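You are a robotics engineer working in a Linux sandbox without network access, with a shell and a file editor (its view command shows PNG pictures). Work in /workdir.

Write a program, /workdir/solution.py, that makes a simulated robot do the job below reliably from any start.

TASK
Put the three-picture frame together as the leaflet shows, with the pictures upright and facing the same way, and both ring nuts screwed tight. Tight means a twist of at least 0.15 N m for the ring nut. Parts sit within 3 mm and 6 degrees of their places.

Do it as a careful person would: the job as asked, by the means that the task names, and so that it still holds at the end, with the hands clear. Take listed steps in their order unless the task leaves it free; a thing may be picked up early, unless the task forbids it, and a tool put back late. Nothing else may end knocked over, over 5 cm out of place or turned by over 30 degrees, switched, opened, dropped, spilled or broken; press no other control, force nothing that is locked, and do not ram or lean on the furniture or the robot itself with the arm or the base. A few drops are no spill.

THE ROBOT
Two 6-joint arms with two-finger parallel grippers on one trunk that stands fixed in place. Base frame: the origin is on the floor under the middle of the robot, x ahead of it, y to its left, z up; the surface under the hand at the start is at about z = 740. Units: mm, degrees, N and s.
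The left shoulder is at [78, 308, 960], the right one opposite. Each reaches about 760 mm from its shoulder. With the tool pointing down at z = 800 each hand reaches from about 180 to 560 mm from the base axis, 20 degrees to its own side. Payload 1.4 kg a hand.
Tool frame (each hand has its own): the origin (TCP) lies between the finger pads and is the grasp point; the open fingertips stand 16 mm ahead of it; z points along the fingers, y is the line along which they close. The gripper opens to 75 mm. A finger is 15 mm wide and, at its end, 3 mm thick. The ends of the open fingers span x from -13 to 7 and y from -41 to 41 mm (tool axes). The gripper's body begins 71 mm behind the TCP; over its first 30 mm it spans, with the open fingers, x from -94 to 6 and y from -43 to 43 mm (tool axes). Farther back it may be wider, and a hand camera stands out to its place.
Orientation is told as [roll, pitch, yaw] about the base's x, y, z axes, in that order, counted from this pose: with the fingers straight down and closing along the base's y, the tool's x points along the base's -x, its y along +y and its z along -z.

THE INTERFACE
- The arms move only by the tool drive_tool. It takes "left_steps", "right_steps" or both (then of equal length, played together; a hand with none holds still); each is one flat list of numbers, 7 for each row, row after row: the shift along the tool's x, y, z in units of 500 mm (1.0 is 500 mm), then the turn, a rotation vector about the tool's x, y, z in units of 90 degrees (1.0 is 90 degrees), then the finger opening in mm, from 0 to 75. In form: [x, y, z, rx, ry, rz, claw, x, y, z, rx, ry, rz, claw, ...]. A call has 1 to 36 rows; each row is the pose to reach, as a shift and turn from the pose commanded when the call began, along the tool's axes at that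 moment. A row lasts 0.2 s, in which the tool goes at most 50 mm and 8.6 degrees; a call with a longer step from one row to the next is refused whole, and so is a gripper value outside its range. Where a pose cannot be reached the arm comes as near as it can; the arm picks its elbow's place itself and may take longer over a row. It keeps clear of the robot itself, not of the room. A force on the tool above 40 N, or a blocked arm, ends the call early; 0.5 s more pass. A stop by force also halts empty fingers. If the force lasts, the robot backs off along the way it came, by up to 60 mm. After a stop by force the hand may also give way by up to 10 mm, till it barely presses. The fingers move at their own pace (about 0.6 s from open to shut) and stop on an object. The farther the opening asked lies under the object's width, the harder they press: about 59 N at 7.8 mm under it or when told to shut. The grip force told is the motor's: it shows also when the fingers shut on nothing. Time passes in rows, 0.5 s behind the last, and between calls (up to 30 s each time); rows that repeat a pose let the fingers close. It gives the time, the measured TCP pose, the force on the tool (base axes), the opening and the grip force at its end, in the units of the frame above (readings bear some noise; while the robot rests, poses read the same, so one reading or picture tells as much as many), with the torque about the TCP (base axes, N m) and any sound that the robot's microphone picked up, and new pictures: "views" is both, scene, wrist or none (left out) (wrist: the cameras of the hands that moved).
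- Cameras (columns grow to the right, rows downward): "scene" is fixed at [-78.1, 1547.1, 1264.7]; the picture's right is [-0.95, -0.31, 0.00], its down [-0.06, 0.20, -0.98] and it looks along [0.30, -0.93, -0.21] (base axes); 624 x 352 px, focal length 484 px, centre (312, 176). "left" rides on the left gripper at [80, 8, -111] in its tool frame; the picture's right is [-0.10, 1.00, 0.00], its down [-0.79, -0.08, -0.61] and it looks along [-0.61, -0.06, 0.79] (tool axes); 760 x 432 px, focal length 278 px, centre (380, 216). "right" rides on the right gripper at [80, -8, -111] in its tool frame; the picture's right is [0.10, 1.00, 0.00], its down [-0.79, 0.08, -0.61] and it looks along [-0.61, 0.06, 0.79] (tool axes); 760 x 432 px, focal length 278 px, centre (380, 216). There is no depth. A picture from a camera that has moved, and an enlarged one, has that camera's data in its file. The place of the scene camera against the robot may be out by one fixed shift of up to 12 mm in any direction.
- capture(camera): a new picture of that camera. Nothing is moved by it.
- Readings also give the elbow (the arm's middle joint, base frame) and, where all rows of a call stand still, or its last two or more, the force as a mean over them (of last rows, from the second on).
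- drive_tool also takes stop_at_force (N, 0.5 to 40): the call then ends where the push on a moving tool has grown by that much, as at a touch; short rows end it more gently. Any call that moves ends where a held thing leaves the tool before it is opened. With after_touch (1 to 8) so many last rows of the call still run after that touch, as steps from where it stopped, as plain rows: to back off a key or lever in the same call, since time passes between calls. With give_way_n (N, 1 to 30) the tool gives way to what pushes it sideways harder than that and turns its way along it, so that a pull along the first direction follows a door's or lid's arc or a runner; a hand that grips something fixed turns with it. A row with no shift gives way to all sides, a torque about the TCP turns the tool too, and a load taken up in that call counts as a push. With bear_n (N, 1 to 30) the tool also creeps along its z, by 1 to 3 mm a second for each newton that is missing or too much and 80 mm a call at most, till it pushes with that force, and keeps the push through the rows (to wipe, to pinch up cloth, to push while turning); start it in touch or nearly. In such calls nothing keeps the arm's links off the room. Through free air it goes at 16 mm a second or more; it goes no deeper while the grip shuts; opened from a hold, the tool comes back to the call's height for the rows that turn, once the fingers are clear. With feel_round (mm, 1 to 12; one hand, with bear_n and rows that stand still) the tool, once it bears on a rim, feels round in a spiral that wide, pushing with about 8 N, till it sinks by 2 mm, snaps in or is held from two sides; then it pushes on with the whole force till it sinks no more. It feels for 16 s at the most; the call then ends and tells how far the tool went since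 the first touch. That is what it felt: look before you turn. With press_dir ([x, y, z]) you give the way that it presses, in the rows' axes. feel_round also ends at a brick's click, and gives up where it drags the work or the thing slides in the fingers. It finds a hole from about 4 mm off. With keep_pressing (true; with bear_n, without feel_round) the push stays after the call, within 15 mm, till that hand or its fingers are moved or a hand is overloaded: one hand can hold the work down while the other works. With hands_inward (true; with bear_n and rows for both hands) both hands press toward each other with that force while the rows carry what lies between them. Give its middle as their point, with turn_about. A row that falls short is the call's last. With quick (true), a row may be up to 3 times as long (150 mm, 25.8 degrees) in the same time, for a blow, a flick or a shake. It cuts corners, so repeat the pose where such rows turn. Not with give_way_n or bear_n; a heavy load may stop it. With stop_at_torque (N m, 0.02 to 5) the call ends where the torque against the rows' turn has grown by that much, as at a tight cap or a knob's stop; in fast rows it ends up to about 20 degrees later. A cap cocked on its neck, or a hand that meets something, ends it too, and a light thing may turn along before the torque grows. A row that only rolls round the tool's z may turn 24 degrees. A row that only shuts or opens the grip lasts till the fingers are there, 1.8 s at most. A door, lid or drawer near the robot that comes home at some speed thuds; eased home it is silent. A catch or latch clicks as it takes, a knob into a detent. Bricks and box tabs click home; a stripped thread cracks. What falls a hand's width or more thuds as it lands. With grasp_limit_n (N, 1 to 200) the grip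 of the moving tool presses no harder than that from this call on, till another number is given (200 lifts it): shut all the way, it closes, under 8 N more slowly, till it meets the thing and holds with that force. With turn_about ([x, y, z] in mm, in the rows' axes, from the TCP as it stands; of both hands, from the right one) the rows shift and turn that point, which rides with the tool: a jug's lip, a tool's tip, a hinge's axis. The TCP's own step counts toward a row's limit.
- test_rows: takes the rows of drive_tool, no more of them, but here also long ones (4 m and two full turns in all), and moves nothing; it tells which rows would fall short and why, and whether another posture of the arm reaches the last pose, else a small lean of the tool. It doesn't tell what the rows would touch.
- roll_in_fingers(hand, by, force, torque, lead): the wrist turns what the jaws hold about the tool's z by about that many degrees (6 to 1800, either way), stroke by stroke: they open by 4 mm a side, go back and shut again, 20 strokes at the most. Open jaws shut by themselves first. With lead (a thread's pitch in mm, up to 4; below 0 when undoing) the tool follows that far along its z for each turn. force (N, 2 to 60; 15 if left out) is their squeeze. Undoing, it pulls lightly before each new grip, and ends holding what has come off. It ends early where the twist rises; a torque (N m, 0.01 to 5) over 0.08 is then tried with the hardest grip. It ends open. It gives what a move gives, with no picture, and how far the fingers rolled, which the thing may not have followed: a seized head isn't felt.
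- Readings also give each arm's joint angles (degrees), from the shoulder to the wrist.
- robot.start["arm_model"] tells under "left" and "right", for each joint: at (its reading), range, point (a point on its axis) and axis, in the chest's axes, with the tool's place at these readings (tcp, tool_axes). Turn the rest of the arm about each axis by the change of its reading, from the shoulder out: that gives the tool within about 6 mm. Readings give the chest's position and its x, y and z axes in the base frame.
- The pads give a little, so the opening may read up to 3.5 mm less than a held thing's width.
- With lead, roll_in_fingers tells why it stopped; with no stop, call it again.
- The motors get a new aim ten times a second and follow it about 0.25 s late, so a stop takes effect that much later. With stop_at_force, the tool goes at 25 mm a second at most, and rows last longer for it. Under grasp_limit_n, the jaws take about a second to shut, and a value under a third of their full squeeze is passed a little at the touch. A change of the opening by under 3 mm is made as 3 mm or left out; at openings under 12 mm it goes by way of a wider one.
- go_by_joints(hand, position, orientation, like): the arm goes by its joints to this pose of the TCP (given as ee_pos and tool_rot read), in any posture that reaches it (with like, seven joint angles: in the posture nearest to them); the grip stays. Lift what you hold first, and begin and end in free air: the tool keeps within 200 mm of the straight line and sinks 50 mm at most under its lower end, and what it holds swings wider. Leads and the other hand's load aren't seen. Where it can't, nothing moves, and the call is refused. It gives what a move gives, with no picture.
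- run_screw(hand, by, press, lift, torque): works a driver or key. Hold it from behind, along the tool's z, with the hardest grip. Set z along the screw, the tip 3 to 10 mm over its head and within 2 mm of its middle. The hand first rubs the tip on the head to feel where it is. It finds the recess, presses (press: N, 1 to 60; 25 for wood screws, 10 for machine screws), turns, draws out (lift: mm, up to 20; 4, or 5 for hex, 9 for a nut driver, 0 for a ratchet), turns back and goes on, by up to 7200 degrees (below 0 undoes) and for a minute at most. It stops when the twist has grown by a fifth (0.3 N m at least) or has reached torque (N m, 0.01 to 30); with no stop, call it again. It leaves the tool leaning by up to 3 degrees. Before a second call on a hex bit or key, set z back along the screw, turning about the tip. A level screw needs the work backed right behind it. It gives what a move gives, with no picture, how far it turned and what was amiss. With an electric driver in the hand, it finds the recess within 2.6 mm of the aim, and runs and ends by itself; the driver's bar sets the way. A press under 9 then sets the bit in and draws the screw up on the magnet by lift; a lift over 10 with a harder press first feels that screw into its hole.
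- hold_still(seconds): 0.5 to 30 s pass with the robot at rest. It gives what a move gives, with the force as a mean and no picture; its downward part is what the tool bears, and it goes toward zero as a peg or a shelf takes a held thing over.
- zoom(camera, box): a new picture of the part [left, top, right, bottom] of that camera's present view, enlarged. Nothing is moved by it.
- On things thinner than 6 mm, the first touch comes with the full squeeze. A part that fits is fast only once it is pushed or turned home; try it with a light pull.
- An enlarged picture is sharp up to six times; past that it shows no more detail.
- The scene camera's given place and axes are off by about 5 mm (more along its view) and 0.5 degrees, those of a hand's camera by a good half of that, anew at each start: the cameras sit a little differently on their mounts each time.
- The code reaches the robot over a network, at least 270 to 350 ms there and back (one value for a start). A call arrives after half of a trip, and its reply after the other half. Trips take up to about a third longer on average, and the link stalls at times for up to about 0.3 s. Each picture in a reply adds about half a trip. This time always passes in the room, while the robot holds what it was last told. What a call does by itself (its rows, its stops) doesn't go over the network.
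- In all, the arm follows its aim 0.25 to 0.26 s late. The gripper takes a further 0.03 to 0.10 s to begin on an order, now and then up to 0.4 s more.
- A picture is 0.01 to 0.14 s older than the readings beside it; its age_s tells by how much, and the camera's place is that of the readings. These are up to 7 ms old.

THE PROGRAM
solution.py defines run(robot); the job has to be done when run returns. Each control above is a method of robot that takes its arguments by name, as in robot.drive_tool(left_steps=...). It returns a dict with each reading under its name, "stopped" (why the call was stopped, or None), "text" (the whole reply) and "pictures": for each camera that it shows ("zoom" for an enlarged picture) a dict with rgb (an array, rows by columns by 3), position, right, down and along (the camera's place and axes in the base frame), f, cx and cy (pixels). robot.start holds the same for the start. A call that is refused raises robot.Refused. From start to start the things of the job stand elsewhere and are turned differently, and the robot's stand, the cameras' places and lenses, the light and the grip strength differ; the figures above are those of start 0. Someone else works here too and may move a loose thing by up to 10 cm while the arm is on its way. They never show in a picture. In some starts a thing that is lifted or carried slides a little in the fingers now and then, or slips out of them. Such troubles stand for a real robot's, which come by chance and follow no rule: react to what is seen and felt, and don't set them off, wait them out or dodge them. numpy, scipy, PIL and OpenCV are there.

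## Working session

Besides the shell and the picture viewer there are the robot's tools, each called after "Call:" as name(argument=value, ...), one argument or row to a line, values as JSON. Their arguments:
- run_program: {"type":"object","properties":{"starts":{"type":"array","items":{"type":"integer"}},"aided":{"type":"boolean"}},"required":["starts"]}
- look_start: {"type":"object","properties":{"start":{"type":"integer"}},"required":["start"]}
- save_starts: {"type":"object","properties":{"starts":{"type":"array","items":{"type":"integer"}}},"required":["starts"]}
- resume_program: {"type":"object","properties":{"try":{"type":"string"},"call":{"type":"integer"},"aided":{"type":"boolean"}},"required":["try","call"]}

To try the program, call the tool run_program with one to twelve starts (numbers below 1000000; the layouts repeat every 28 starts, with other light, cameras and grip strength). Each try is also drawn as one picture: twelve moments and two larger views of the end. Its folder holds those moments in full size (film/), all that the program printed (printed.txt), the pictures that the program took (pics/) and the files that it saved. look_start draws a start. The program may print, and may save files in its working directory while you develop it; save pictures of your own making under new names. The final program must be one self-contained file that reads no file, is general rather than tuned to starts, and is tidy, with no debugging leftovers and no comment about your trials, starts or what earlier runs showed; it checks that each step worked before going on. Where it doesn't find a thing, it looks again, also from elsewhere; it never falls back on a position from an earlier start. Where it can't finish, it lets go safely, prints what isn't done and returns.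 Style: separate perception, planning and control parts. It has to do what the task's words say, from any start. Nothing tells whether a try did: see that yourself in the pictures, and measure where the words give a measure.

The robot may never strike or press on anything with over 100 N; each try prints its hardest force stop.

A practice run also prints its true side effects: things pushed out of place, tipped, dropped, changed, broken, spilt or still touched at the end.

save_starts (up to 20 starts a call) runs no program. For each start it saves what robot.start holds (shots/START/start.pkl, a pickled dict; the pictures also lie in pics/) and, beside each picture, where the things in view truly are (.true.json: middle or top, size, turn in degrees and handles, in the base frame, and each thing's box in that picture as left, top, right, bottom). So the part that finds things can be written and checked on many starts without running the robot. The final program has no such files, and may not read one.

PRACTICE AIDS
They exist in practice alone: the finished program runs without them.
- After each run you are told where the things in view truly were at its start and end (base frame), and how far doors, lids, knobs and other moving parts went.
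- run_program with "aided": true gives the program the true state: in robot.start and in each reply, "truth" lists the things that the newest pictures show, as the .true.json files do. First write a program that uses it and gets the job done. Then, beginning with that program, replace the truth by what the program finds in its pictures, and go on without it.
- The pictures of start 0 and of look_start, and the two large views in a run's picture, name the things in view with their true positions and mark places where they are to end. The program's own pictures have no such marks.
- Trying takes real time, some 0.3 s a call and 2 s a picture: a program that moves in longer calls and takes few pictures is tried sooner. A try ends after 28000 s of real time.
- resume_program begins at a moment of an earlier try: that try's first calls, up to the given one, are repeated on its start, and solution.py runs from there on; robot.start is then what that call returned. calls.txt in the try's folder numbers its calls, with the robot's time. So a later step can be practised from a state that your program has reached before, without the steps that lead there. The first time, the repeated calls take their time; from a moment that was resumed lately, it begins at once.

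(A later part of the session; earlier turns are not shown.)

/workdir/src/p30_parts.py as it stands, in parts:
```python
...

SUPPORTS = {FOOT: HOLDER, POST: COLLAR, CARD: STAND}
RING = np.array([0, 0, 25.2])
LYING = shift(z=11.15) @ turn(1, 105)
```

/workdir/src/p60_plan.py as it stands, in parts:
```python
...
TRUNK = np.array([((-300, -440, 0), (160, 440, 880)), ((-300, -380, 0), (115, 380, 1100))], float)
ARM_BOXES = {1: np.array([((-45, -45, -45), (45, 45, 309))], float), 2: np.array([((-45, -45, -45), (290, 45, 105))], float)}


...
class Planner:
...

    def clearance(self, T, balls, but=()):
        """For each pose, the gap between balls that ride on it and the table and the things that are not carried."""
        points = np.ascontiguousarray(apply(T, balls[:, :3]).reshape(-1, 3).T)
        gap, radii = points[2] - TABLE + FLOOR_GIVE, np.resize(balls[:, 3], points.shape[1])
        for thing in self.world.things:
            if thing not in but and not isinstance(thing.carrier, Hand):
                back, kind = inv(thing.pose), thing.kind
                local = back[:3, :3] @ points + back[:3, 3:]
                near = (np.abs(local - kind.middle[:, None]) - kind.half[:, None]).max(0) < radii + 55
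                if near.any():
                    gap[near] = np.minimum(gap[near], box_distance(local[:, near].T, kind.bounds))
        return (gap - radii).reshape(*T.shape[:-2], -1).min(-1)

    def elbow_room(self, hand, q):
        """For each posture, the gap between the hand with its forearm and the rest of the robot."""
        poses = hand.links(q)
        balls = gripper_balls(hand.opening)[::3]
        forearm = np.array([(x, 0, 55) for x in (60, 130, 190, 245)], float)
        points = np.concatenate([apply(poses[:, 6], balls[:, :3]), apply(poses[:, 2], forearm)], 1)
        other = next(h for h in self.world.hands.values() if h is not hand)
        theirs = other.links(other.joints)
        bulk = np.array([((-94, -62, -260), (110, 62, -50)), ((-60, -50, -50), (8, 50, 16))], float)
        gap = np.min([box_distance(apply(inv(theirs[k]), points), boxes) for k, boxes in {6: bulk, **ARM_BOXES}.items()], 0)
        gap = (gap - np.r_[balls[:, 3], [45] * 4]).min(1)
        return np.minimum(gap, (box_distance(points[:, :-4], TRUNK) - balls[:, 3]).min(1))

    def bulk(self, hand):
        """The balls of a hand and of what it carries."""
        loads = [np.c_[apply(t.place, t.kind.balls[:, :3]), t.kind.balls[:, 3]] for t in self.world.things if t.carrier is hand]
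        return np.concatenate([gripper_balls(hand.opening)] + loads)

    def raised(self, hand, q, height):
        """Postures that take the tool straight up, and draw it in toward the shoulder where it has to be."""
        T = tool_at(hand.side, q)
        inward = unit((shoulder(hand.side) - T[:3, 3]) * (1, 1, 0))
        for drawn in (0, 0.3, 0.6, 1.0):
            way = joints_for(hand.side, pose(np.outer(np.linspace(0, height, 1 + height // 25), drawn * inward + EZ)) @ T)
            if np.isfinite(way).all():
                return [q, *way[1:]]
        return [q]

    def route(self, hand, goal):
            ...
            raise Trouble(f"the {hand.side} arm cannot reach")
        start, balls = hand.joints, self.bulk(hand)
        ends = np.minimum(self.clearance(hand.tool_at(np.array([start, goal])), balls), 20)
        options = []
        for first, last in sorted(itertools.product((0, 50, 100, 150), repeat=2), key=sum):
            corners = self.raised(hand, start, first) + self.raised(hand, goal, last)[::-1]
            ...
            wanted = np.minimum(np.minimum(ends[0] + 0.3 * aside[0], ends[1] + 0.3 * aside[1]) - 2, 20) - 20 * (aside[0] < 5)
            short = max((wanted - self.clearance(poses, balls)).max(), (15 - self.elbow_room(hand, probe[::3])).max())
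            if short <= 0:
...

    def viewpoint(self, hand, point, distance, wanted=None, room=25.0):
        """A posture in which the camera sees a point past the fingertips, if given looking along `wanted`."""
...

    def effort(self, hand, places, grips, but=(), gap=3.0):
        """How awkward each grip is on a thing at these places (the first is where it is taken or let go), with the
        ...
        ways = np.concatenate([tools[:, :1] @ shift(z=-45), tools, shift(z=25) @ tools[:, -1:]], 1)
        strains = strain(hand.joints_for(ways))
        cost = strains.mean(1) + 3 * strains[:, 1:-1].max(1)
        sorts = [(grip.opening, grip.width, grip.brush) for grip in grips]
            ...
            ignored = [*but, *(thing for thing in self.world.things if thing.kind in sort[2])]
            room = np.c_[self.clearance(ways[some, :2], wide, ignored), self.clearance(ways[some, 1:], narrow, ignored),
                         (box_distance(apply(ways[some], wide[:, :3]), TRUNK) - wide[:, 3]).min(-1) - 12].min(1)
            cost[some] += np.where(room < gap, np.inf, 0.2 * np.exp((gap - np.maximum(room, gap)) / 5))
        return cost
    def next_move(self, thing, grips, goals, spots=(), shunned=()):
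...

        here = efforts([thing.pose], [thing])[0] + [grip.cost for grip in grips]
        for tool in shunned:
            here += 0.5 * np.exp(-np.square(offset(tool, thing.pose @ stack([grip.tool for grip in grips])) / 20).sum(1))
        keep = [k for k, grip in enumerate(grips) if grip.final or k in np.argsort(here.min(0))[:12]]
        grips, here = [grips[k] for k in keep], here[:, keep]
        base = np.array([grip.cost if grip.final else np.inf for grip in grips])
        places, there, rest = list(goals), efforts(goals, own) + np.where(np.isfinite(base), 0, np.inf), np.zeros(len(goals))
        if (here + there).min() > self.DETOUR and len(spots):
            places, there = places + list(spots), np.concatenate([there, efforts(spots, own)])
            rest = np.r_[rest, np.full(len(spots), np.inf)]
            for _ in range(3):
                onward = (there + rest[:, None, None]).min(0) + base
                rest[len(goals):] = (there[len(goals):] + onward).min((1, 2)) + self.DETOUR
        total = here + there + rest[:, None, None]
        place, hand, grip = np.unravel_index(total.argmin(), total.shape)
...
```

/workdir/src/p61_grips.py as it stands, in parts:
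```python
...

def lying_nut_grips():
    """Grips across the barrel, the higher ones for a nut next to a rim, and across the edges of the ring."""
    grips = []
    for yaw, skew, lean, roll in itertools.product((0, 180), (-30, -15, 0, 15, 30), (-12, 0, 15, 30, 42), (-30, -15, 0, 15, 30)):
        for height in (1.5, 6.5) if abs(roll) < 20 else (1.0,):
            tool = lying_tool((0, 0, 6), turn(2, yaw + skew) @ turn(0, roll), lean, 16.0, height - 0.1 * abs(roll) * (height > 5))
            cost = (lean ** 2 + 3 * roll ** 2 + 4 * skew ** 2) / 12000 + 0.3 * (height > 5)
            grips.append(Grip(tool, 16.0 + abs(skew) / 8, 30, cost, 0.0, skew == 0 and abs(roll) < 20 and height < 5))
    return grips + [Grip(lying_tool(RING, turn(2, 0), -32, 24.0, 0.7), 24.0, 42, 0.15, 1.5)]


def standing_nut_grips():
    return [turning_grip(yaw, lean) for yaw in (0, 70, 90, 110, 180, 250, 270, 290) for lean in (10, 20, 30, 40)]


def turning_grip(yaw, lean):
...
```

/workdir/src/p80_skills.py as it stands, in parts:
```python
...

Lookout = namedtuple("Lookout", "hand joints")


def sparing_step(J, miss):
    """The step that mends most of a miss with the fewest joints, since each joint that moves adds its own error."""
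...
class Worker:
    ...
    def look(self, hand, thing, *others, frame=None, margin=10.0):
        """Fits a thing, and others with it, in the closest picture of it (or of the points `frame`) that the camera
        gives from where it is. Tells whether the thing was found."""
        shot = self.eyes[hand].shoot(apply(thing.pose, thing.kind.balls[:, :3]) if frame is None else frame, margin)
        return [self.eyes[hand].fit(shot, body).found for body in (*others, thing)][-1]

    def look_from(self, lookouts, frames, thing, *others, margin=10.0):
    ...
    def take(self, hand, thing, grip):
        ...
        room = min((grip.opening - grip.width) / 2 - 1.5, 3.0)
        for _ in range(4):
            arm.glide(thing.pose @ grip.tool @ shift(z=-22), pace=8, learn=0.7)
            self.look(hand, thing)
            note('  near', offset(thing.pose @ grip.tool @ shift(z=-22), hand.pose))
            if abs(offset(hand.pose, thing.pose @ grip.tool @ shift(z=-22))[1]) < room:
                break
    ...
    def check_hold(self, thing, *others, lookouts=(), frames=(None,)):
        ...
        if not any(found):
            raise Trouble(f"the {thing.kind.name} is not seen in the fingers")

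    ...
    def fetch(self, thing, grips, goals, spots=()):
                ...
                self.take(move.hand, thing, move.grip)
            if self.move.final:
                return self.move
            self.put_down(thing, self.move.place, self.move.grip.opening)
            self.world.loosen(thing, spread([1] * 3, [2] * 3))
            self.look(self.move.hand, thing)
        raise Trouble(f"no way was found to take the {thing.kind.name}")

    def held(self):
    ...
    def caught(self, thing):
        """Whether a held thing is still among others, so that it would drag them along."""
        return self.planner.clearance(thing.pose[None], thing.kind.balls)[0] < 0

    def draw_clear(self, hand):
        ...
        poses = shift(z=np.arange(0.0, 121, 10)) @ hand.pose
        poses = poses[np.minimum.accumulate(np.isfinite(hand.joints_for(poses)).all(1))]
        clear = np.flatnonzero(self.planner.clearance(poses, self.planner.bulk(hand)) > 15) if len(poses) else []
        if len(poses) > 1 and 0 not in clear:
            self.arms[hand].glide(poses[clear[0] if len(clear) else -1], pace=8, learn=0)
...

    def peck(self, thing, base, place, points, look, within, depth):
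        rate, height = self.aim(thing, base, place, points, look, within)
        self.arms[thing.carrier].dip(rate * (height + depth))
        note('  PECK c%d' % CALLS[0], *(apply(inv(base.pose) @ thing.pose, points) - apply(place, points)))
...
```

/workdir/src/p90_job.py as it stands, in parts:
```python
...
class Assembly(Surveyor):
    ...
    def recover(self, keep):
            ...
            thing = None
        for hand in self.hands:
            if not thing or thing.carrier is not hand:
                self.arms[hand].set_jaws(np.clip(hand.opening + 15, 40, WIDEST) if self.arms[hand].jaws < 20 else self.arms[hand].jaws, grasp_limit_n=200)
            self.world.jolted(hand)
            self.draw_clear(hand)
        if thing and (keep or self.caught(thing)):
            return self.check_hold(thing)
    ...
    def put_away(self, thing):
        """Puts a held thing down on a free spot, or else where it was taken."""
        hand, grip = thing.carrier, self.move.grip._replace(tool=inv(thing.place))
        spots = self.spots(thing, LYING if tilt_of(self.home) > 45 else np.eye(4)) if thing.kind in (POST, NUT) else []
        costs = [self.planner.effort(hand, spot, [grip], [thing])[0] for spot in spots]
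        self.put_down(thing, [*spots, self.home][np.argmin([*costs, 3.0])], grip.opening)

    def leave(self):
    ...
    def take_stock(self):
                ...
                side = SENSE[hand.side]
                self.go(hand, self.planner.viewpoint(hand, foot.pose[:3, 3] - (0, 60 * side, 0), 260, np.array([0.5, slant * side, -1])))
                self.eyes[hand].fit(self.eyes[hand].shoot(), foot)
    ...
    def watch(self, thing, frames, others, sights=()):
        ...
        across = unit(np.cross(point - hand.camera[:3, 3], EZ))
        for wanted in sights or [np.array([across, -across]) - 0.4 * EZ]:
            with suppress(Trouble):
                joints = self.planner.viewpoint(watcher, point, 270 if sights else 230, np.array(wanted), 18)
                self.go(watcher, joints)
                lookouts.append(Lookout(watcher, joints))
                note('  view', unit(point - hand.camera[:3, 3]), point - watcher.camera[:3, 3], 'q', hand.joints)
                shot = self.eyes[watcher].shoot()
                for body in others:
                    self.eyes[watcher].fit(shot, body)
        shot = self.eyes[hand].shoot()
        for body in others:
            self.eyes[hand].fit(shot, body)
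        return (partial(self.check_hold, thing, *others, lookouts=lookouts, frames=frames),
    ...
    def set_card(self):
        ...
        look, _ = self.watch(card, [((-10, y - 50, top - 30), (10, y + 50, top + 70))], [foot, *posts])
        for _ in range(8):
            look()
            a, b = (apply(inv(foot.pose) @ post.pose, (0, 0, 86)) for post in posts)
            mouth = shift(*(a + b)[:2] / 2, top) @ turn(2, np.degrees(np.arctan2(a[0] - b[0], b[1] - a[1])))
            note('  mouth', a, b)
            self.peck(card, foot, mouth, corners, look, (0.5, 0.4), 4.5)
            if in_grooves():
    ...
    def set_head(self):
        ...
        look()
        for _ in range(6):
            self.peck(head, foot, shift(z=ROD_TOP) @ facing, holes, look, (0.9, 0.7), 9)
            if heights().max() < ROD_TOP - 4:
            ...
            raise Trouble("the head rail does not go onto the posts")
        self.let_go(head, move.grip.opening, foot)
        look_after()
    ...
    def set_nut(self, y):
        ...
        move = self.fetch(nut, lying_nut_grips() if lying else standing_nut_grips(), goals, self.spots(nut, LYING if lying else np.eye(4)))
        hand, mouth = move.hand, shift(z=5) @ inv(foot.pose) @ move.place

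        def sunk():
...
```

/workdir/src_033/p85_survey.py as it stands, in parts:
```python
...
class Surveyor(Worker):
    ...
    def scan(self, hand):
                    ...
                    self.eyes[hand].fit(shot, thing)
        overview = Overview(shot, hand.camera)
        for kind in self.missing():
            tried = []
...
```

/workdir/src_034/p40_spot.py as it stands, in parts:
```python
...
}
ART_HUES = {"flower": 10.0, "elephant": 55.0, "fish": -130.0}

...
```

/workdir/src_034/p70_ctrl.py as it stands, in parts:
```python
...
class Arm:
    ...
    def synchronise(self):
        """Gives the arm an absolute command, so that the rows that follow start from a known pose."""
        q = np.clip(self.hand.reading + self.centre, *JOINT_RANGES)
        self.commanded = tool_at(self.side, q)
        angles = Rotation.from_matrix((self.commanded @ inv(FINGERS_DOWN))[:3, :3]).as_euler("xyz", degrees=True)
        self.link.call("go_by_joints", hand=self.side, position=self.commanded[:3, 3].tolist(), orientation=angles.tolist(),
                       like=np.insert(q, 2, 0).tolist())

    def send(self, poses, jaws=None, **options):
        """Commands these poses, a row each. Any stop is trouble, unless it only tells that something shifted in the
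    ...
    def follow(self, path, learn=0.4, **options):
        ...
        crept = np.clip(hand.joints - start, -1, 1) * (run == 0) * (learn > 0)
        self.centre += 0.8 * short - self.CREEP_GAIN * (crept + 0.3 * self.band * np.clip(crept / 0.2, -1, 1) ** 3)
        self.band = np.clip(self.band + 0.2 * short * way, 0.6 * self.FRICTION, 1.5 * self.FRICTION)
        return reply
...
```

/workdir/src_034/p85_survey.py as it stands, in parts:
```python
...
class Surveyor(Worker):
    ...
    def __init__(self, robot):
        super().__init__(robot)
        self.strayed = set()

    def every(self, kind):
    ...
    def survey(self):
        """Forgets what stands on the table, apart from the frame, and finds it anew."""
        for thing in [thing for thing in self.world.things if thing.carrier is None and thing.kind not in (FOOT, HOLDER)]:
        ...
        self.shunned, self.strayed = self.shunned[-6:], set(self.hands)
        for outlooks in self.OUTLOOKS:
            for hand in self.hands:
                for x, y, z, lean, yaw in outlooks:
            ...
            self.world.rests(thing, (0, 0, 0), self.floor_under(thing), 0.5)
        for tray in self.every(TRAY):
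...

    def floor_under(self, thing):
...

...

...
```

```bash
cd /workdir && cp -r src src_035 && cat > dev/e1.py <<'EOF'
import sys; sys.path.insert(0,'dev'); from sub import *
# ---- planner
sub('p60_plan.py',
'''ARM_BOXES = {1: np.array([((-45, -45, -45), (45, 45, 309))], float), 2: np.array([((-45, -45, -45), (290, 45, 105))], float)}
''','''# By the number of the link: boxes that enclose an arm, and balls that stand for its forearm and its wrist's motors.
ARM_BOXES = {1: np.array([((-45, -45, -45), (45, 45, 309))], float), 2: np.array([((-45, -45, -45), (290, 45, 105))], float),
             3: np.array([((-40, -38, -112), (108, 38, -36))], float),
             6: np.array([((-94, -62, -260), (110, 62, -50)), ((-60, -50, -50), (8, 50, 16))], float)}
ARM_BALLS = {2: np.array([(x, 0, 55, 45) for x in (60, 130, 190, 245)], float), 3: np.array([(73, 0, -74, 46)], float)}
''')
between('p60_plan.py','    def clearance(self','    def raised(self','''    def clearance(self, T, balls, but=()):
        """For each pose, the gap between balls that ride on it and the table and the things. What a hand holds
        is about to move, and counts as larger."""
        points = np.ascontiguousarray(apply(T, balls[:, :3]).reshape(-1, 3).T)
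        gap, radii = points[2] - TABLE + FLOOR_GIVE, np.resize(balls[:, 3], points.shape[1])
        for thing in self.world.things:
            if thing not in but:
                back, kind = inv(thing.pose), thing.kind
                local = back[:3, :3] @ points + back[:3, 3:]
                near = (np.abs(local - kind.middle[:, None]) - kind.half[:, None]).max(0) < radii + 65
                if near.any():
                    gap[near] = np.minimum(gap[near], box_distance(local[:, near].T, kind.bounds) - 25 * isinstance(thing.carrier, Hand))
        return (gap - radii).reshape(*T.shape[:-2], -1).min(-1)

    def arm_clearance(self, hand, q, but=()):
        poses = hand.links(q)
        return np.min([self.clearance(poses[..., k, :, :], balls, but) for k, balls in ARM_BALLS.items()], 0)

    def load(self, hand):
        return [thing for thing in self.world.things if thing.carrier is hand]

    def bulk(self, hand):
        """The balls of a hand and of what it carries."""
        loads = [np.c_[apply(thing.place, thing.kind.balls[:, :3]), thing.kind.balls[:, 3]] for thing in self.load(hand)]
        return np.concatenate([gripper_balls(hand.opening)] + loads)

    def room(self, hand, q):
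        """For each posture, the gap between the things and an arm with what it carries."""
        return np.minimum(self.clearance(hand.tool_at(q), self.bulk(hand), self.load(hand)), self.arm_clearance(hand, q, self.load(hand)))

    def elbow_room(self, hand, q):
        """The same for the gap to the rest of the robot."""
        poses, balls = hand.links(q), {6: self.bulk(hand)[::3], **ARM_BALLS}
        points = np.concatenate([apply(poses[:, k], some[:, :3]) for k, some in balls.items()], 1)
        other = next(other for other in self.world.hands.values() if other is not hand)
        theirs = other.links(other.joints)
        gaps = [box_distance(apply(inv(theirs[k]), points), boxes) for k, boxes in ARM_BOXES.items()] + [box_distance(points, TRUNK)]
        gaps[-1][:, len(balls[6]):] = np.inf
        return (np.min(gaps, 0) - np.concatenate(list(balls.values()))[:, 3]).min(1)

''')
sub('p60_plan.py',
'''        start, balls = hand.joints, self.bulk(hand)
        ends = np.minimum(self.clearance(hand.tool_at(np.array([start, goal])), balls), 20)
        options = []
''','''        start, options = hand.joints, []
        ends = np.minimum(self.room(hand, np.array([start, goal])), 20)
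        apart = min(self.elbow_room(hand, start[None])[0] - 2, 15)
''',
'''(wanted - self.clearance(poses, balls)).max(), (15 - self.elbow_room(hand, probe[::3])).max())''',
'''(wanted - self.room(hand, probe)).max(), (apart - self.elbow_room(hand, probe[::3])).max())''')
between('p60_plan.py','    def viewpoint(self','    def effort(self','''    def viewpoint(self, hand, points, distance, wanted, room=25.0):
        """A posture in which the camera sees some points past the fingers, looking along `wanted` if it can."""
        points = np.reshape(points, (-1, 3))
        middle, ray = points.mean(0), unit(np.array([-0.36, 0, 1]))
        azimuth = np.degrees(np.arctan2(*(middle - shoulder(hand.side))[1::-1]))
        swing, lean, roll, far = lattice(range(-90, 91, 30), range(-10, 71, 10), range(-90, 91, 30), (1.0, 1.25, 1.6)).T
        R = turn(2, azimuth + swing) @ turn(1, -lean) @ turn(2, roll) @ FINGERS_DOWN
        poses = pose(middle) @ R @ pose(-hand.mount[:3, 3] - np.outer(distance * far, ray))
        q, seen = hand.joints_for(poses), apply(inv(poses @ hand.mount), points)
        lost = hidden(seen.reshape(-1, 3), [(inv(hand.mount), gripper_boxes(hand.opening), 2.0)]).reshape(len(poses), -1)
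        lost |= (np.abs(seen[..., :2]) > seen[..., 2:] * (1.3, 0.73)).any(-1)
        cost = 0.5 * strain(q) + np.abs(q - hand.joints).max(1) / 150 + 2 * (far - 1) + 2 * lost.mean(1)
        cost += 3 * (1 - ((R[:, :3, :3] @ ray) @ unit(np.atleast_2d(wanted)).T).max(1))
        screens = [(hand.camera @ place, boxes, grow) for place, boxes, grow in self.world.blockers(hand, hand)]
        order = np.argsort(cost)[:np.isfinite(cost).sum()]
        for some in (order[k:k + 60] for k in range(0, len(order), 60)):
            for k in some[(self.room(hand, q[some]) > room) & (self.elbow_room(hand, q[some]) > 40)]:
                back = inv(poses[k] @ hand.mount)
                sight = apply(back, [middle])
                if not hidden(sight - 30 * unit(sight), [(back @ T, boxes, grow) for T, boxes, grow in screens])[0]:
                    return q[k]
        raise Trouble(f"the {hand.side} camera cannot be brought there")

''')
sub('p60_plan.py',
'''        strains = strain(hand.joints_for(ways))
''','''        q = hand.joints_for(ways)
        strains = strain(q)
''',
'''self.clearance(ways[some, 1:], narrow, ignored),
''','''self.clearance(ways[some, 1:], narrow, ignored),
                         self.arm_clearance(hand, q[some], but) - 8,
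''',
'''        here = efforts([thing.pose], [thing])[0] + [grip.cost for grip in grips]
        for tool in shunned:
            here += 0.5 * np.exp(-np.square(offset(tool, thing.pose @ stack([grip.tool for grip in grips])) / 20).sum(1))
''','''        def prices(place):
            tools = place @ stack([grip.tool for grip in grips])
            return np.array([grip.cost for grip in grips]) + sum(0.5 * np.exp(-np.square(offset(tool, tools) / 20).sum(1)) for tool in shunned)

        here = efforts([thing.pose], [thing])[0] + prices(thing.pose)
''',
'''        base = np.array([grip.cost if grip.final else np.inf for grip in grips])
        places, there, rest = list(goals), efforts(goals, own) + np.where(np.isfinite(base), 0, np.inf), np.zeros(len(goals))
''','''        barred = np.array([0 if grip.final else np.inf for grip in grips])
        places, there, rest = list(goals), efforts(goals, own) + barred, np.zeros(len(goals))
''',
'''            rest = np.r_[rest, np.full(len(spots), np.inf)]
            for _ in range(3):
                onward = (there + rest[:, None, None]).min(0) + base
                rest[len(goals):] = (there[len(goals):] + onward).min((1, 2)) + self.DETOUR
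''','''            rest = np.r_[rest, np.full(len(spots), np.inf)]
            retake = there[len(goals):] + np.array([prices(spot) for spot in spots])[:, None] + barred + self.DETOUR
            for _ in range(3):
                rest[len(goals):] = (retake + (there + rest[:, None, None]).min(0)).min((1, 2))
''')
s=open('src/p60_plan.py').read().rstrip('\n')+'''

    def easiest(self, thing, grip, places, costs):
        """The easiest of some places, which have their own costs, for a thing as it has come to lie in the fingers."""
        grip = grip._replace(tool=inv(thing.place))
        efforts = [self.effort(thing.carrier, place, [grip], [thing], 1.0)[0] for place in places]
        return stack([places[np.argmin(np.minimum(efforts, 3) + costs)]])[0]
'''
open('src/p60_plan.py','w').write(s+'\n\n')
# ---- grips
between('p61_grips.py','def lying_nut_grips','def standing_nut_grips','''def lying_nut_grips():
    """Grips across the barrel, the higher ones for a nut next to a rim, and across the edges of the ring."""
    grips = [Grip(lying_tool(RING, turn(2, 0), -32, 24.0, 0.7), 24.0, 42, 0.15, 1.5)]
    for yaw, skew, lean, roll in itertools.product((0, 180), (-30, -15, 0, 15, 30), (-12, 0, 15, 30, 42), (-30, -15, 0, 15, 30)):
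        frame, width = turn(2, yaw + skew) @ turn(0, roll), 16.0 + abs(skew) / 8
        cost = (lean ** 2 + 3 * roll ** 2 + 4 * skew ** 2) / 12000
        grips.append(Grip(lying_tool((0, 0, 6), frame, lean, 16.0, 1.5 - abs(roll) // 30 / 2), width, width + 10, cost, 0.0, skew == 0 and abs(roll) < 20))
        if abs(roll) < 20:
            grips.append(Grip(lying_tool((0, 0, 6), frame, lean, 16.0, 6.5 - 0.1 * abs(roll)), width, width + 10, cost + 0.7, 1.5, False))
        if roll == 0 and abs(skew) < 20:
            grips.append(Grip(lying_tool(RING, frame, lean, 24.0, 0.7), 24.0, 34, cost + 0.15, 1.5, False))
    return grips


''')
# ---- control
sub('p70_ctrl.py',
'''        q = np.clip(self.hand.reading + self.centre, *JOINT_RANGES)
        self.commanded = tool_at(self.side, q)
        angles = Rotation.from_matrix((self.commanded @ inv(FINGERS_DOWN))[:3, :3]).as_euler("xyz", degrees=True)
        self.link.call("go_by_joints", hand=self.side, position=self.commanded[:3, 3].tolist(), orientation=angles.tolist(),
                       like=np.insert(q, 2, 0).tolist())
''','''        q = np.clip(self.hand.reading + self.centre, *JOINT_RANGES)
        self.commanded, tool = tool_at(self.side, self.hand.reading), tool_at(self.side, q)
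        angles = Rotation.from_matrix((tool @ inv(FINGERS_DOWN))[:3, :3]).as_euler("xyz", degrees=True)
        with suppress(Trouble):
            self.link.call("go_by_joints", hand=self.side, position=tool[:3, 3].tolist(), orientation=angles.tolist(), like=np.insert(q, 2, 0).tolist())
            self.commanded = tool
''',
'''        self.centre += 0.8 * short - self.CREEP_GAIN * (crept + 0.3 * self.band * np.clip(crept / 0.2, -1, 1) ** 3)
''','''        self.centre = np.clip(self.centre + 0.8 * short - self.CREEP_GAIN * (crept + 0.3 * self.band * np.clip(crept / 0.2, -1, 1) ** 3), -1, 1)
''')
sub('p80_skills.py',
'''Lookout = namedtuple("Lookout", "hand joints")
''','''Lookout = namedtuple("Lookout", "hand joints")
# Where one try after another is aimed, in units of the tolerance, in case the pictures mislead a little.
DITHER = 1.3 * np.array([(0, 0), (0, 0), (0, 0), (1, 0), (-1, 0), (0, 1), (0, -1), (0, 0)])
''',
'''Tells whether the thing was found."""''','''Tells whether the thing was found, along with one of the others at least."""''',
'''        return [self.eyes[hand].fit(shot, body).found for body in (*others, thing)][-1]
''','''        around = [self.eyes[hand].fit(shot, body).found for body in others]
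        return self.eyes[hand].fit(shot, thing).found and (any(around) or not others)
''',
'''        for _ in range(4):
            arm.glide(thing.pose @ grip.tool @ shift(z=-22)''','''        for tries in range(7):
            arm.glide(thing.pose @ grip.tool @ shift(z=-22)''',
'''[1]) < room:''','''[1]) < room + 0.08 * tries:''',
'''is not seen in the fingers")''','''is not seen where it should be")''',
'''            if self.move.final:
                return self.move
            self.put_down(thing, self.move.place, self.move.grip.opening)
''','''            if self.move.final:
                costs = [np.abs(offset(stack([goal])[0], self.move.place)).max() / 300 for goal in goals]
                return self.move._replace(place=self.planner.easiest(thing, self.move.grip, goals, costs))
            turns, spots = np.arange(-30, 31, 10), [spot for spot in spots if np.abs(offset(spot, self.move.place)).max() > 5]
            places = pose(self.move.place[:3, 3]) @ turn(2, turns) @ pose(R=self.move.place[:3, :3])
            self.put_down(thing, self.planner.easiest(thing, self.move.grip, places, np.abs(turns) / 40), self.move.grip.opening)
''',
'''thing.kind.balls)[0] < 0''','''thing.kind.balls, [thing])[0] < 0''',
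'''        poses = poses[np.minimum.accumulate(np.isfinite(hand.joints_for(poses)).all(1))]
        clear = np.flatnonzero(self.planner.clearance(poses, self.planner.bulk(hand)) > 15) if len(poses) else []
''','''        poses = poses[np.minimum.accumulate(np.isfinite(hand.joints_for(poses)).all(1))]
        clear = np.flatnonzero(self.planner.room(hand, hand.joints_for(poses)) > 15) if len(poses) else []
''',
'''    def peck(self, thing, base, place, points, look, within, depth):
        rate, height = self.aim(thing, base, place, points, look, within)
''','''    def peck(self, thing, base, place, points, look, within, depth, tries=0):
        """Aims, and dips to `depth` mm below the place. Returns the degrees of dip for each mm."""
        rate, height = self.aim(thing, base, shift(*DITHER[tries] * within) @ place, points, look, within)
''')
# ---- survey
sub('p40_spot.py','ART_HUES = {"flower": 10.0, "elephant": 55.0, "fish": -130.0}','ART_HUES = {"flower": 3.0, "elephant": 42.0, "fish": -123.0}')
sub('p30_parts.py','''SUPPORTS = {FOOT: HOLDER, POST: COLLAR, CARD: STAND}
''','''SUPPORTS = {FOOT: HOLDER, POST: COLLAR, CARD: STAND}
LEFT_FIXTURES = [(kind, shift(x, y, 5)) for kind, x in ((COLLAR, -100), (COLLAR, -30), (PEG, 70)) for y in (-40, 50)]
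RIGHT_FIXTURES = [(STAND, shift(x, -36, 5)) for x in (-100, 0, 100)]
''')
sub('p85_survey.py',
'''        self.strayed = set()
''','''        self.strayed, self.bar = set(), 0.0
''',
'''        """Forgets what stands on the table, apart from the frame, and finds it anew."""''',
'''        """Forgets what stands on the table, apart from the frame, and finds it anew. Poor fits are taken only after
        the first outlooks have shown no better ones."""''',
'''        for outlooks in self.OUTLOOKS:
''','''        for outlooks, self.bar in zip(self.OUTLOOKS, (0.75, 0.7, 0.0)):
''',
'''        for tray in self.every(TRAY):
            for y in (-40, 50) * bool(tray.pose[1, 3] > 0):
                self.world.add(PEG, turn(2, 180 * (tray.pose[0, 0] < 0)) @ shift(70, y, 5), 1e-4 * np.eye(6), tray)
''','',
'''260, np.array(wanted), 50))''','''260, wanted, 50))''',
'''            kinds.remove(FOOT)
''','',
'''        overview, kinds = Overview(shot, hand.camera), [FOOT, HEAD, POST, TRAY, LEAFLET]
''','''        overview = Overview(shot, hand.camera)
''',
'''for kind in kinds for thing''','''for kind in (FOOT, HEAD, POST, TRAY, LEAFLET) for thing''',
'''        """Ties a hand to the foot rail, though either of them may be far from where the map has it."""
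        eye, foot, clue, memory = self.eyes[hand], self.every(FOOT)[0], CLUES[FOOT], self.world.memory()
''','''        """Ties a hand to the frame, though either of them may be far from where the map has it."""
        foot, clue, memory = self.every(FOOT)[0], CLUES[FOOT], self.world.memory()
        parts = [thing for kind in (HEAD, FOOT, POST) for thing in self.every(kind) if foot in (thing, thing.carrier)]
''',
'''            fit = eye.trial(overview.shot, foot)
            note('ORIENT', hand.side, ground is not None and ground[:2, 3], fit.support, fit.pieces, fit.found)
            return fit.support * fit.found * (fit.pieces >= clue.pieces) - 0.04 * (ground is not None)
''','''            fits = [self.eyes[hand].fit(overview.shot, part) for part in parts]
            note('ORIENT', hand.side, ground is not None and ground[:2, 3], *['%.2f/%d' % (fit.support, fit.pieces) for fit in fits])
            share = sum(fit.support * fit.pieces for fit in fits) / (sum(fit.pieces for fit in fits) + 4)
            return share * any(fit.found for fit in fits) - 0.05 * (ground is not None)
''',
'''max(scores) < 0.75:''','''max(scores) < 0.72:''',
'''        if max(scores) < 0.6:
            self.world.recall(memory)
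            return False
        trial(grounds[np.argmax(scores)])
        return eye.fit(overview.shot, foot).found
''','''        self.world.recall(memory)
        return max(scores) > 0.6 and trial(grounds[np.argmax(scores)]) > 0.6
''',
'''        blockers = self.world.blockers(hand)[:2] + [(back @ thing.pose, thing.kind.bounds, 3.0) for thing in self.world.things if thing.kind is not TRAY]
''','''        known = [thing for thing in self.world.things if thing.kind not in (TRAY, PEG) and (kind is NUT or thing.carrier not in self.every(TRAY))]
        blockers = self.world.blockers(hand)[:2] + [(back @ thing.pose, thing.kind.bounds, 3.0) for thing in known]
''',
'''fit.support > clue.support and''','''fit.support > max(clue.support, self.bar) and''',
'''                thing.hue = art_hue(shot, fit.seen)
''','''                thing.hue = art_hue(shot, fit.seen)
            if kind is TRAY:
                for fixture, place in LEFT_FIXTURES if thing.pose[1, 3] > 0 else RIGHT_FIXTURES:
                    self.world.add(fixture, turn(2, 180 * (thing.pose[0, 0] < 0)) @ place, 1e-4 * np.eye(6), thing)
''')
# ---- job
sub('p90_job.py',
'''        for hand in self.hands:
            if not thing or thing.carrier is not hand:
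''','''        for hand in sorted(self.hands, key=lambda hand: len(self.planner.load(hand))):
            if not thing or thing.carrier is not hand:
''',
'''            self.world.jolted(hand)
            self.draw_clear(hand)
        if thing and (keep''','''            self.arms[hand].centre /= 2
            self.world.jolted(hand)
            self.draw_clear(hand)
        if thing:
            self.park(self.other(thing.carrier))
        if thing and (keep''',
'''        hand, grip = thing.carrier, self.move.grip._replace(tool=inv(thing.place))
''','',
'''        costs = [self.planner.effort(hand, spot, [grip], [thing])[0] for spot in spots]
        self.put_down(thing, [*spots, self.home][np.argmin([*costs, 3.0])], grip.opening)
''','''        self.put_down(thing, self.planner.easiest(thing, self.move.grip, [self.home, *spots], 0), self.move.grip.opening)
''',
'''260, np.array([0.5, slant * side, -1])))''','''260, (0.5, slant * side, -1)))''',
'''        for wanted in sights or [np.array([across, -across]) - 0.4 * EZ]:
            with suppress(Trouble):
                joints = self.planner.viewpoint(watcher, point, 270 if sights else 230, np.array(wanted), 18)
                self.go(watcher, joints)
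                lookouts.append(Lookout(watcher, joints))
                note('  view', unit(point - hand.camera[:3, 3]), point - watcher.camera[:3, 3], 'q', hand.joints)
                shot = self.eyes[watcher].shoot()
                for body in others:
                    self.eyes[watcher].fit(shot, body)
''','''        for wanted in sights or [np.array([across, -across]) - 0.4 * EZ]:
            for room in (18, 45):
                with suppress(Trouble):
                    joints = self.planner.viewpoint(watcher, frames, 270 if sights else 230, wanted, room)
                    self.go(watcher, joints)
                    lookouts.append(Lookout(watcher, joints))
                    note('  view', unit(point - hand.camera[:3, 3]), point - watcher.camera[:3, 3], 'q', hand.joints)
                    break
            shot = self.eyes[watcher].shoot()
            for body in others:
                self.eyes[watcher].fit(shot, body)
''',
'''        for _ in range(8):
            look()
''','''        for tries in range(8):
            look()
''',
'''(0.5, 0.4), 4.5)''','''(0.5, 0.4), 4.5, tries)''')
between('p90_job.py','''        for _ in range(6):
            self.peck(head''','''        self.let_go(head''','''        for tries in range(8):
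            self.peck(head, foot, shift(z=ROD_TOP) @ facing, holes, look, (0.9, 0.7), 9, tries)
            top = heights().max()
            if top < ROD_TOP - 1.7:
                break
            self.lower(head, foot, [shift(z=ROD_TOP + 20) @ facing], pace=8)
        else:
            raise Trouble("the head rail does not go onto the rods")
        for level, stroke in ((89, (92, 82)), (HEAD_SEAT + 1.7, (82, 65))):
            for dx, dy in ((0, 0), (-2, 0), (2, 0), (0, 3), (0, -3), (-2, 3), (-2, -3), (2, 3), (2, -3)):
                if top > level:
                    self.lower(head, foot, [shift(dx, dy, z) @ facing for z in stroke])
                    top = heights().max()
            if top > level:
                raise Trouble("the head rail does not go down onto the posts")
''')
sub('p90_job.py',
'''        hand, mouth = move.hand, shift(z=5) @ inv(foot.pose) @ move.place
''','''        hand, mouth = move.hand, top @ turn(2, yaw_of(inv(foot.pose) @ move.place))
''',
'''        for _ in range(6):
            rate = self.peck(nut, foot, mouth, np.zeros((1, 3)), look, (0.6, 0.6), 5)''','''        for tries in range(8):
            rate = self.peck(nut, foot, mouth, np.zeros((1, 3)), look, (0.6, 0.6), 5, tries)''')
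EOF
python3 dev/e1.py && ./mk.sh src/dev_truth.py src/dev_full.py && cat > dev/t9.py <<'EOF'
exec(open('/workdir/dev/ck.py').read())
def fmt(m): return '%.2f %s L%.0f w%.0f c%.2f%s'%(m.cost,m.hand.side[0],180-tilt_of(m.grip.tool),m.grip.width,m.grip.cost,'' if m.final else ' via(%d,%d)'%tuple(m.place[:2,3]))
import glob,re
for r in sorted(glob.glob('runs/03[35]_*')):
    c=[l.split()[1] for l in open(r+'/notes.txt') if l.startswith('DONE') and 'head' in l]
    if not c: continue
    j=load(f'{r}/{c[0]}.pkl'); out=[]; t0=time.process_time()
    for y,nut in zip((-ROD,ROD),sorted(j.loose(NUT),key=lambda n:n.pose[0,3])):
        lying=tilt_of(nut.pose)>45; goals=[j.foot.pose@shift(0,y,ROD_TOP)@shift(z=np.array([-5,12]))@turn(2,yaw) for yaw in range(0,360,20)]
        spots=j.spots(nut,LYING if lying else np.eye(4))
        for _ in range(4):
            m=j.planner.next_move(nut,lying_nut_grips() if lying else standing_nut_grips(),goals,spots); out.append(fmt(m))
            if m.final or not np.isfinite(m.cost): break
            nut.place=m.place
        j.world.remove(nut); out.append('||')
    print(r[5:],' > '.join(out),'%.0fs'%(time.process_time()-t0))
EOF
python3 dev/t9.py
```

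```text
033_start0 1.25 l L72 w18 c0.21 via(462,181) > 0.30 l L73 w24 c0.15 > || > 1.15 l L75 w16 c0.13 via(348,-131) > 0.29 r L73 w24 c0.15 > || 3s
033_start13 1.08 l L104 w16 c0.06 via(359,-3) > 0.30 l L73 w24 c0.15 > || > 1.30 l L115 w16 c0.24 via(359,-3) > 0.30 l L73 w24 c0.15 > || 3s
033_start17 1.01 l L120 w16 c0.02 via(499,356) > 0.29 l L73 w24 c0.15 > || > 1.10 l L104 w16 c0.06 via(499,356) > 0.32 l L73 w24 c0.15 > || 3s
033_start2 1.01 l L90 w16 c0.02 via(417,191) > 0.30 l L73 w24 c0.15 > || > 1.18 l L120 w16 c0.02 via(507,187) > 0.43 l L73 w24 c0.15 > || 3s
033_start4 1.19 l L75 w16 c0.13 via(406,-137) > 0.35 r L73 w24 c0.15 > || > 1.12 l L63 w16 c0.15 via(406,-137) > 0.29 r L73 w24 c0.15 > || 3s
035_start1 1.04 l L119 w16 c0.07 via(487,260) > 0.31 l L73 w24 c0.15 > || > 1.48 l L134 w16 c0.13 via(369,-151) > 0.30 r L73 w24 c0.15 > || 4s
035_start10 1.06 l L90 w16 c0.02 via(372,85) > 0.29 l L73 w24 c0.15 > || > 1.00 l L93 w16 c0.07 via(372,85) > 0.31 l L73 w24 c0.15 > || 3s
035_start12 1.84 l L147 w16 c0.15 via(409,-67) > 1.00 r L90 w16 c0.02 via(409,-67) > 0.31 r L73 w24 c0.15 > || > 1.60 l L140 w18 c0.28 via(514,231) > 0.53 l L73 w24 c0.15 > || 4s
035_start14 0.98 l L105 w16 c0.00 via(355,17) > 0.29 l L73 w24 c0.15 > || > 1.36 l L129 w18 c0.21 via(355,17) > 0.53 l L73 w24 c0.15 > || 4s
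035_start5 1.02 l L90 w16 c0.02 via(461,277) > 0.30 l L73 w24 c0.15 > || > 1.29 l L129 w18 c0.21 via(461,277) > 0.33 l L73 w24 c0.15 > || 3s
035_start8 1.25 l L75 w16 c0.13 via(369,-141) > 0.39 r L73 w24 c0.15 > || > 1.23 l L140 w18 c0.28 via(366,-1) > 0.32 l L73 w24 c0.15 > || 4s
035_start9 1.13 l L104 w16 c0.06 via(451,328) > 0.34 l L73 w24 c0.15 > || > 1.16 l L104 w16 c0.06 via(451,328) > 0.38 l L73 w24 c0.15 > || 3s
```

```bash
cd /workdir && ls && wc -l src/*.py && cat mk.sh && ls runs | tail -12
```

```text
blob.sh
dev
dump.py
k0.py
lib0.py
mk.sh
mont.py
nt
pics
runs
shots
solution.py
src
src_030
src_033
src_034
src_035
start0
t.py
view
    35 src/dev_base.py
     1 src/dev_blob.py
    19 src/dev_collect.py
    10 src/dev_full.py
    20 src/dev_ik.py
    18 src/dev_j.py
    11 src/dev_nut.py
    43 src/dev_post.py
     2 src/dev_posts.py
    16 src/dev_probe.py
     6 src/dev_prof.py
     8 src/dev_survey.py
    79 src/dev_truth.py
    55 src/off.py
   226 src/p10_geom.py
   263 src/p20_fit.py
   166 src/p30_parts.py
   114 src/p40_spot.py
   226 src/p50_map.py
   203 src/p60_plan.py
    60 src/p61_grips.py
   161 src/p70_ctrl.py
   217 src/p80_skills.py
   151 src/p85_survey.py
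   416 src/p90_job.py
     8 src/p99_run.py
  2534 total
#!/bin/bash
cat src/p[0-9]*.py > solution.py
if [ -n "$1" ]; then cat src/dev_base.py "$@" >> solution.py; fi
python3 -c "import solution"
034_start2
034_start4
034_start6
034_start7
035_start1
035_start10
035_start12
035_start14
035_start3
035_start5
035_start8
035_start9
```

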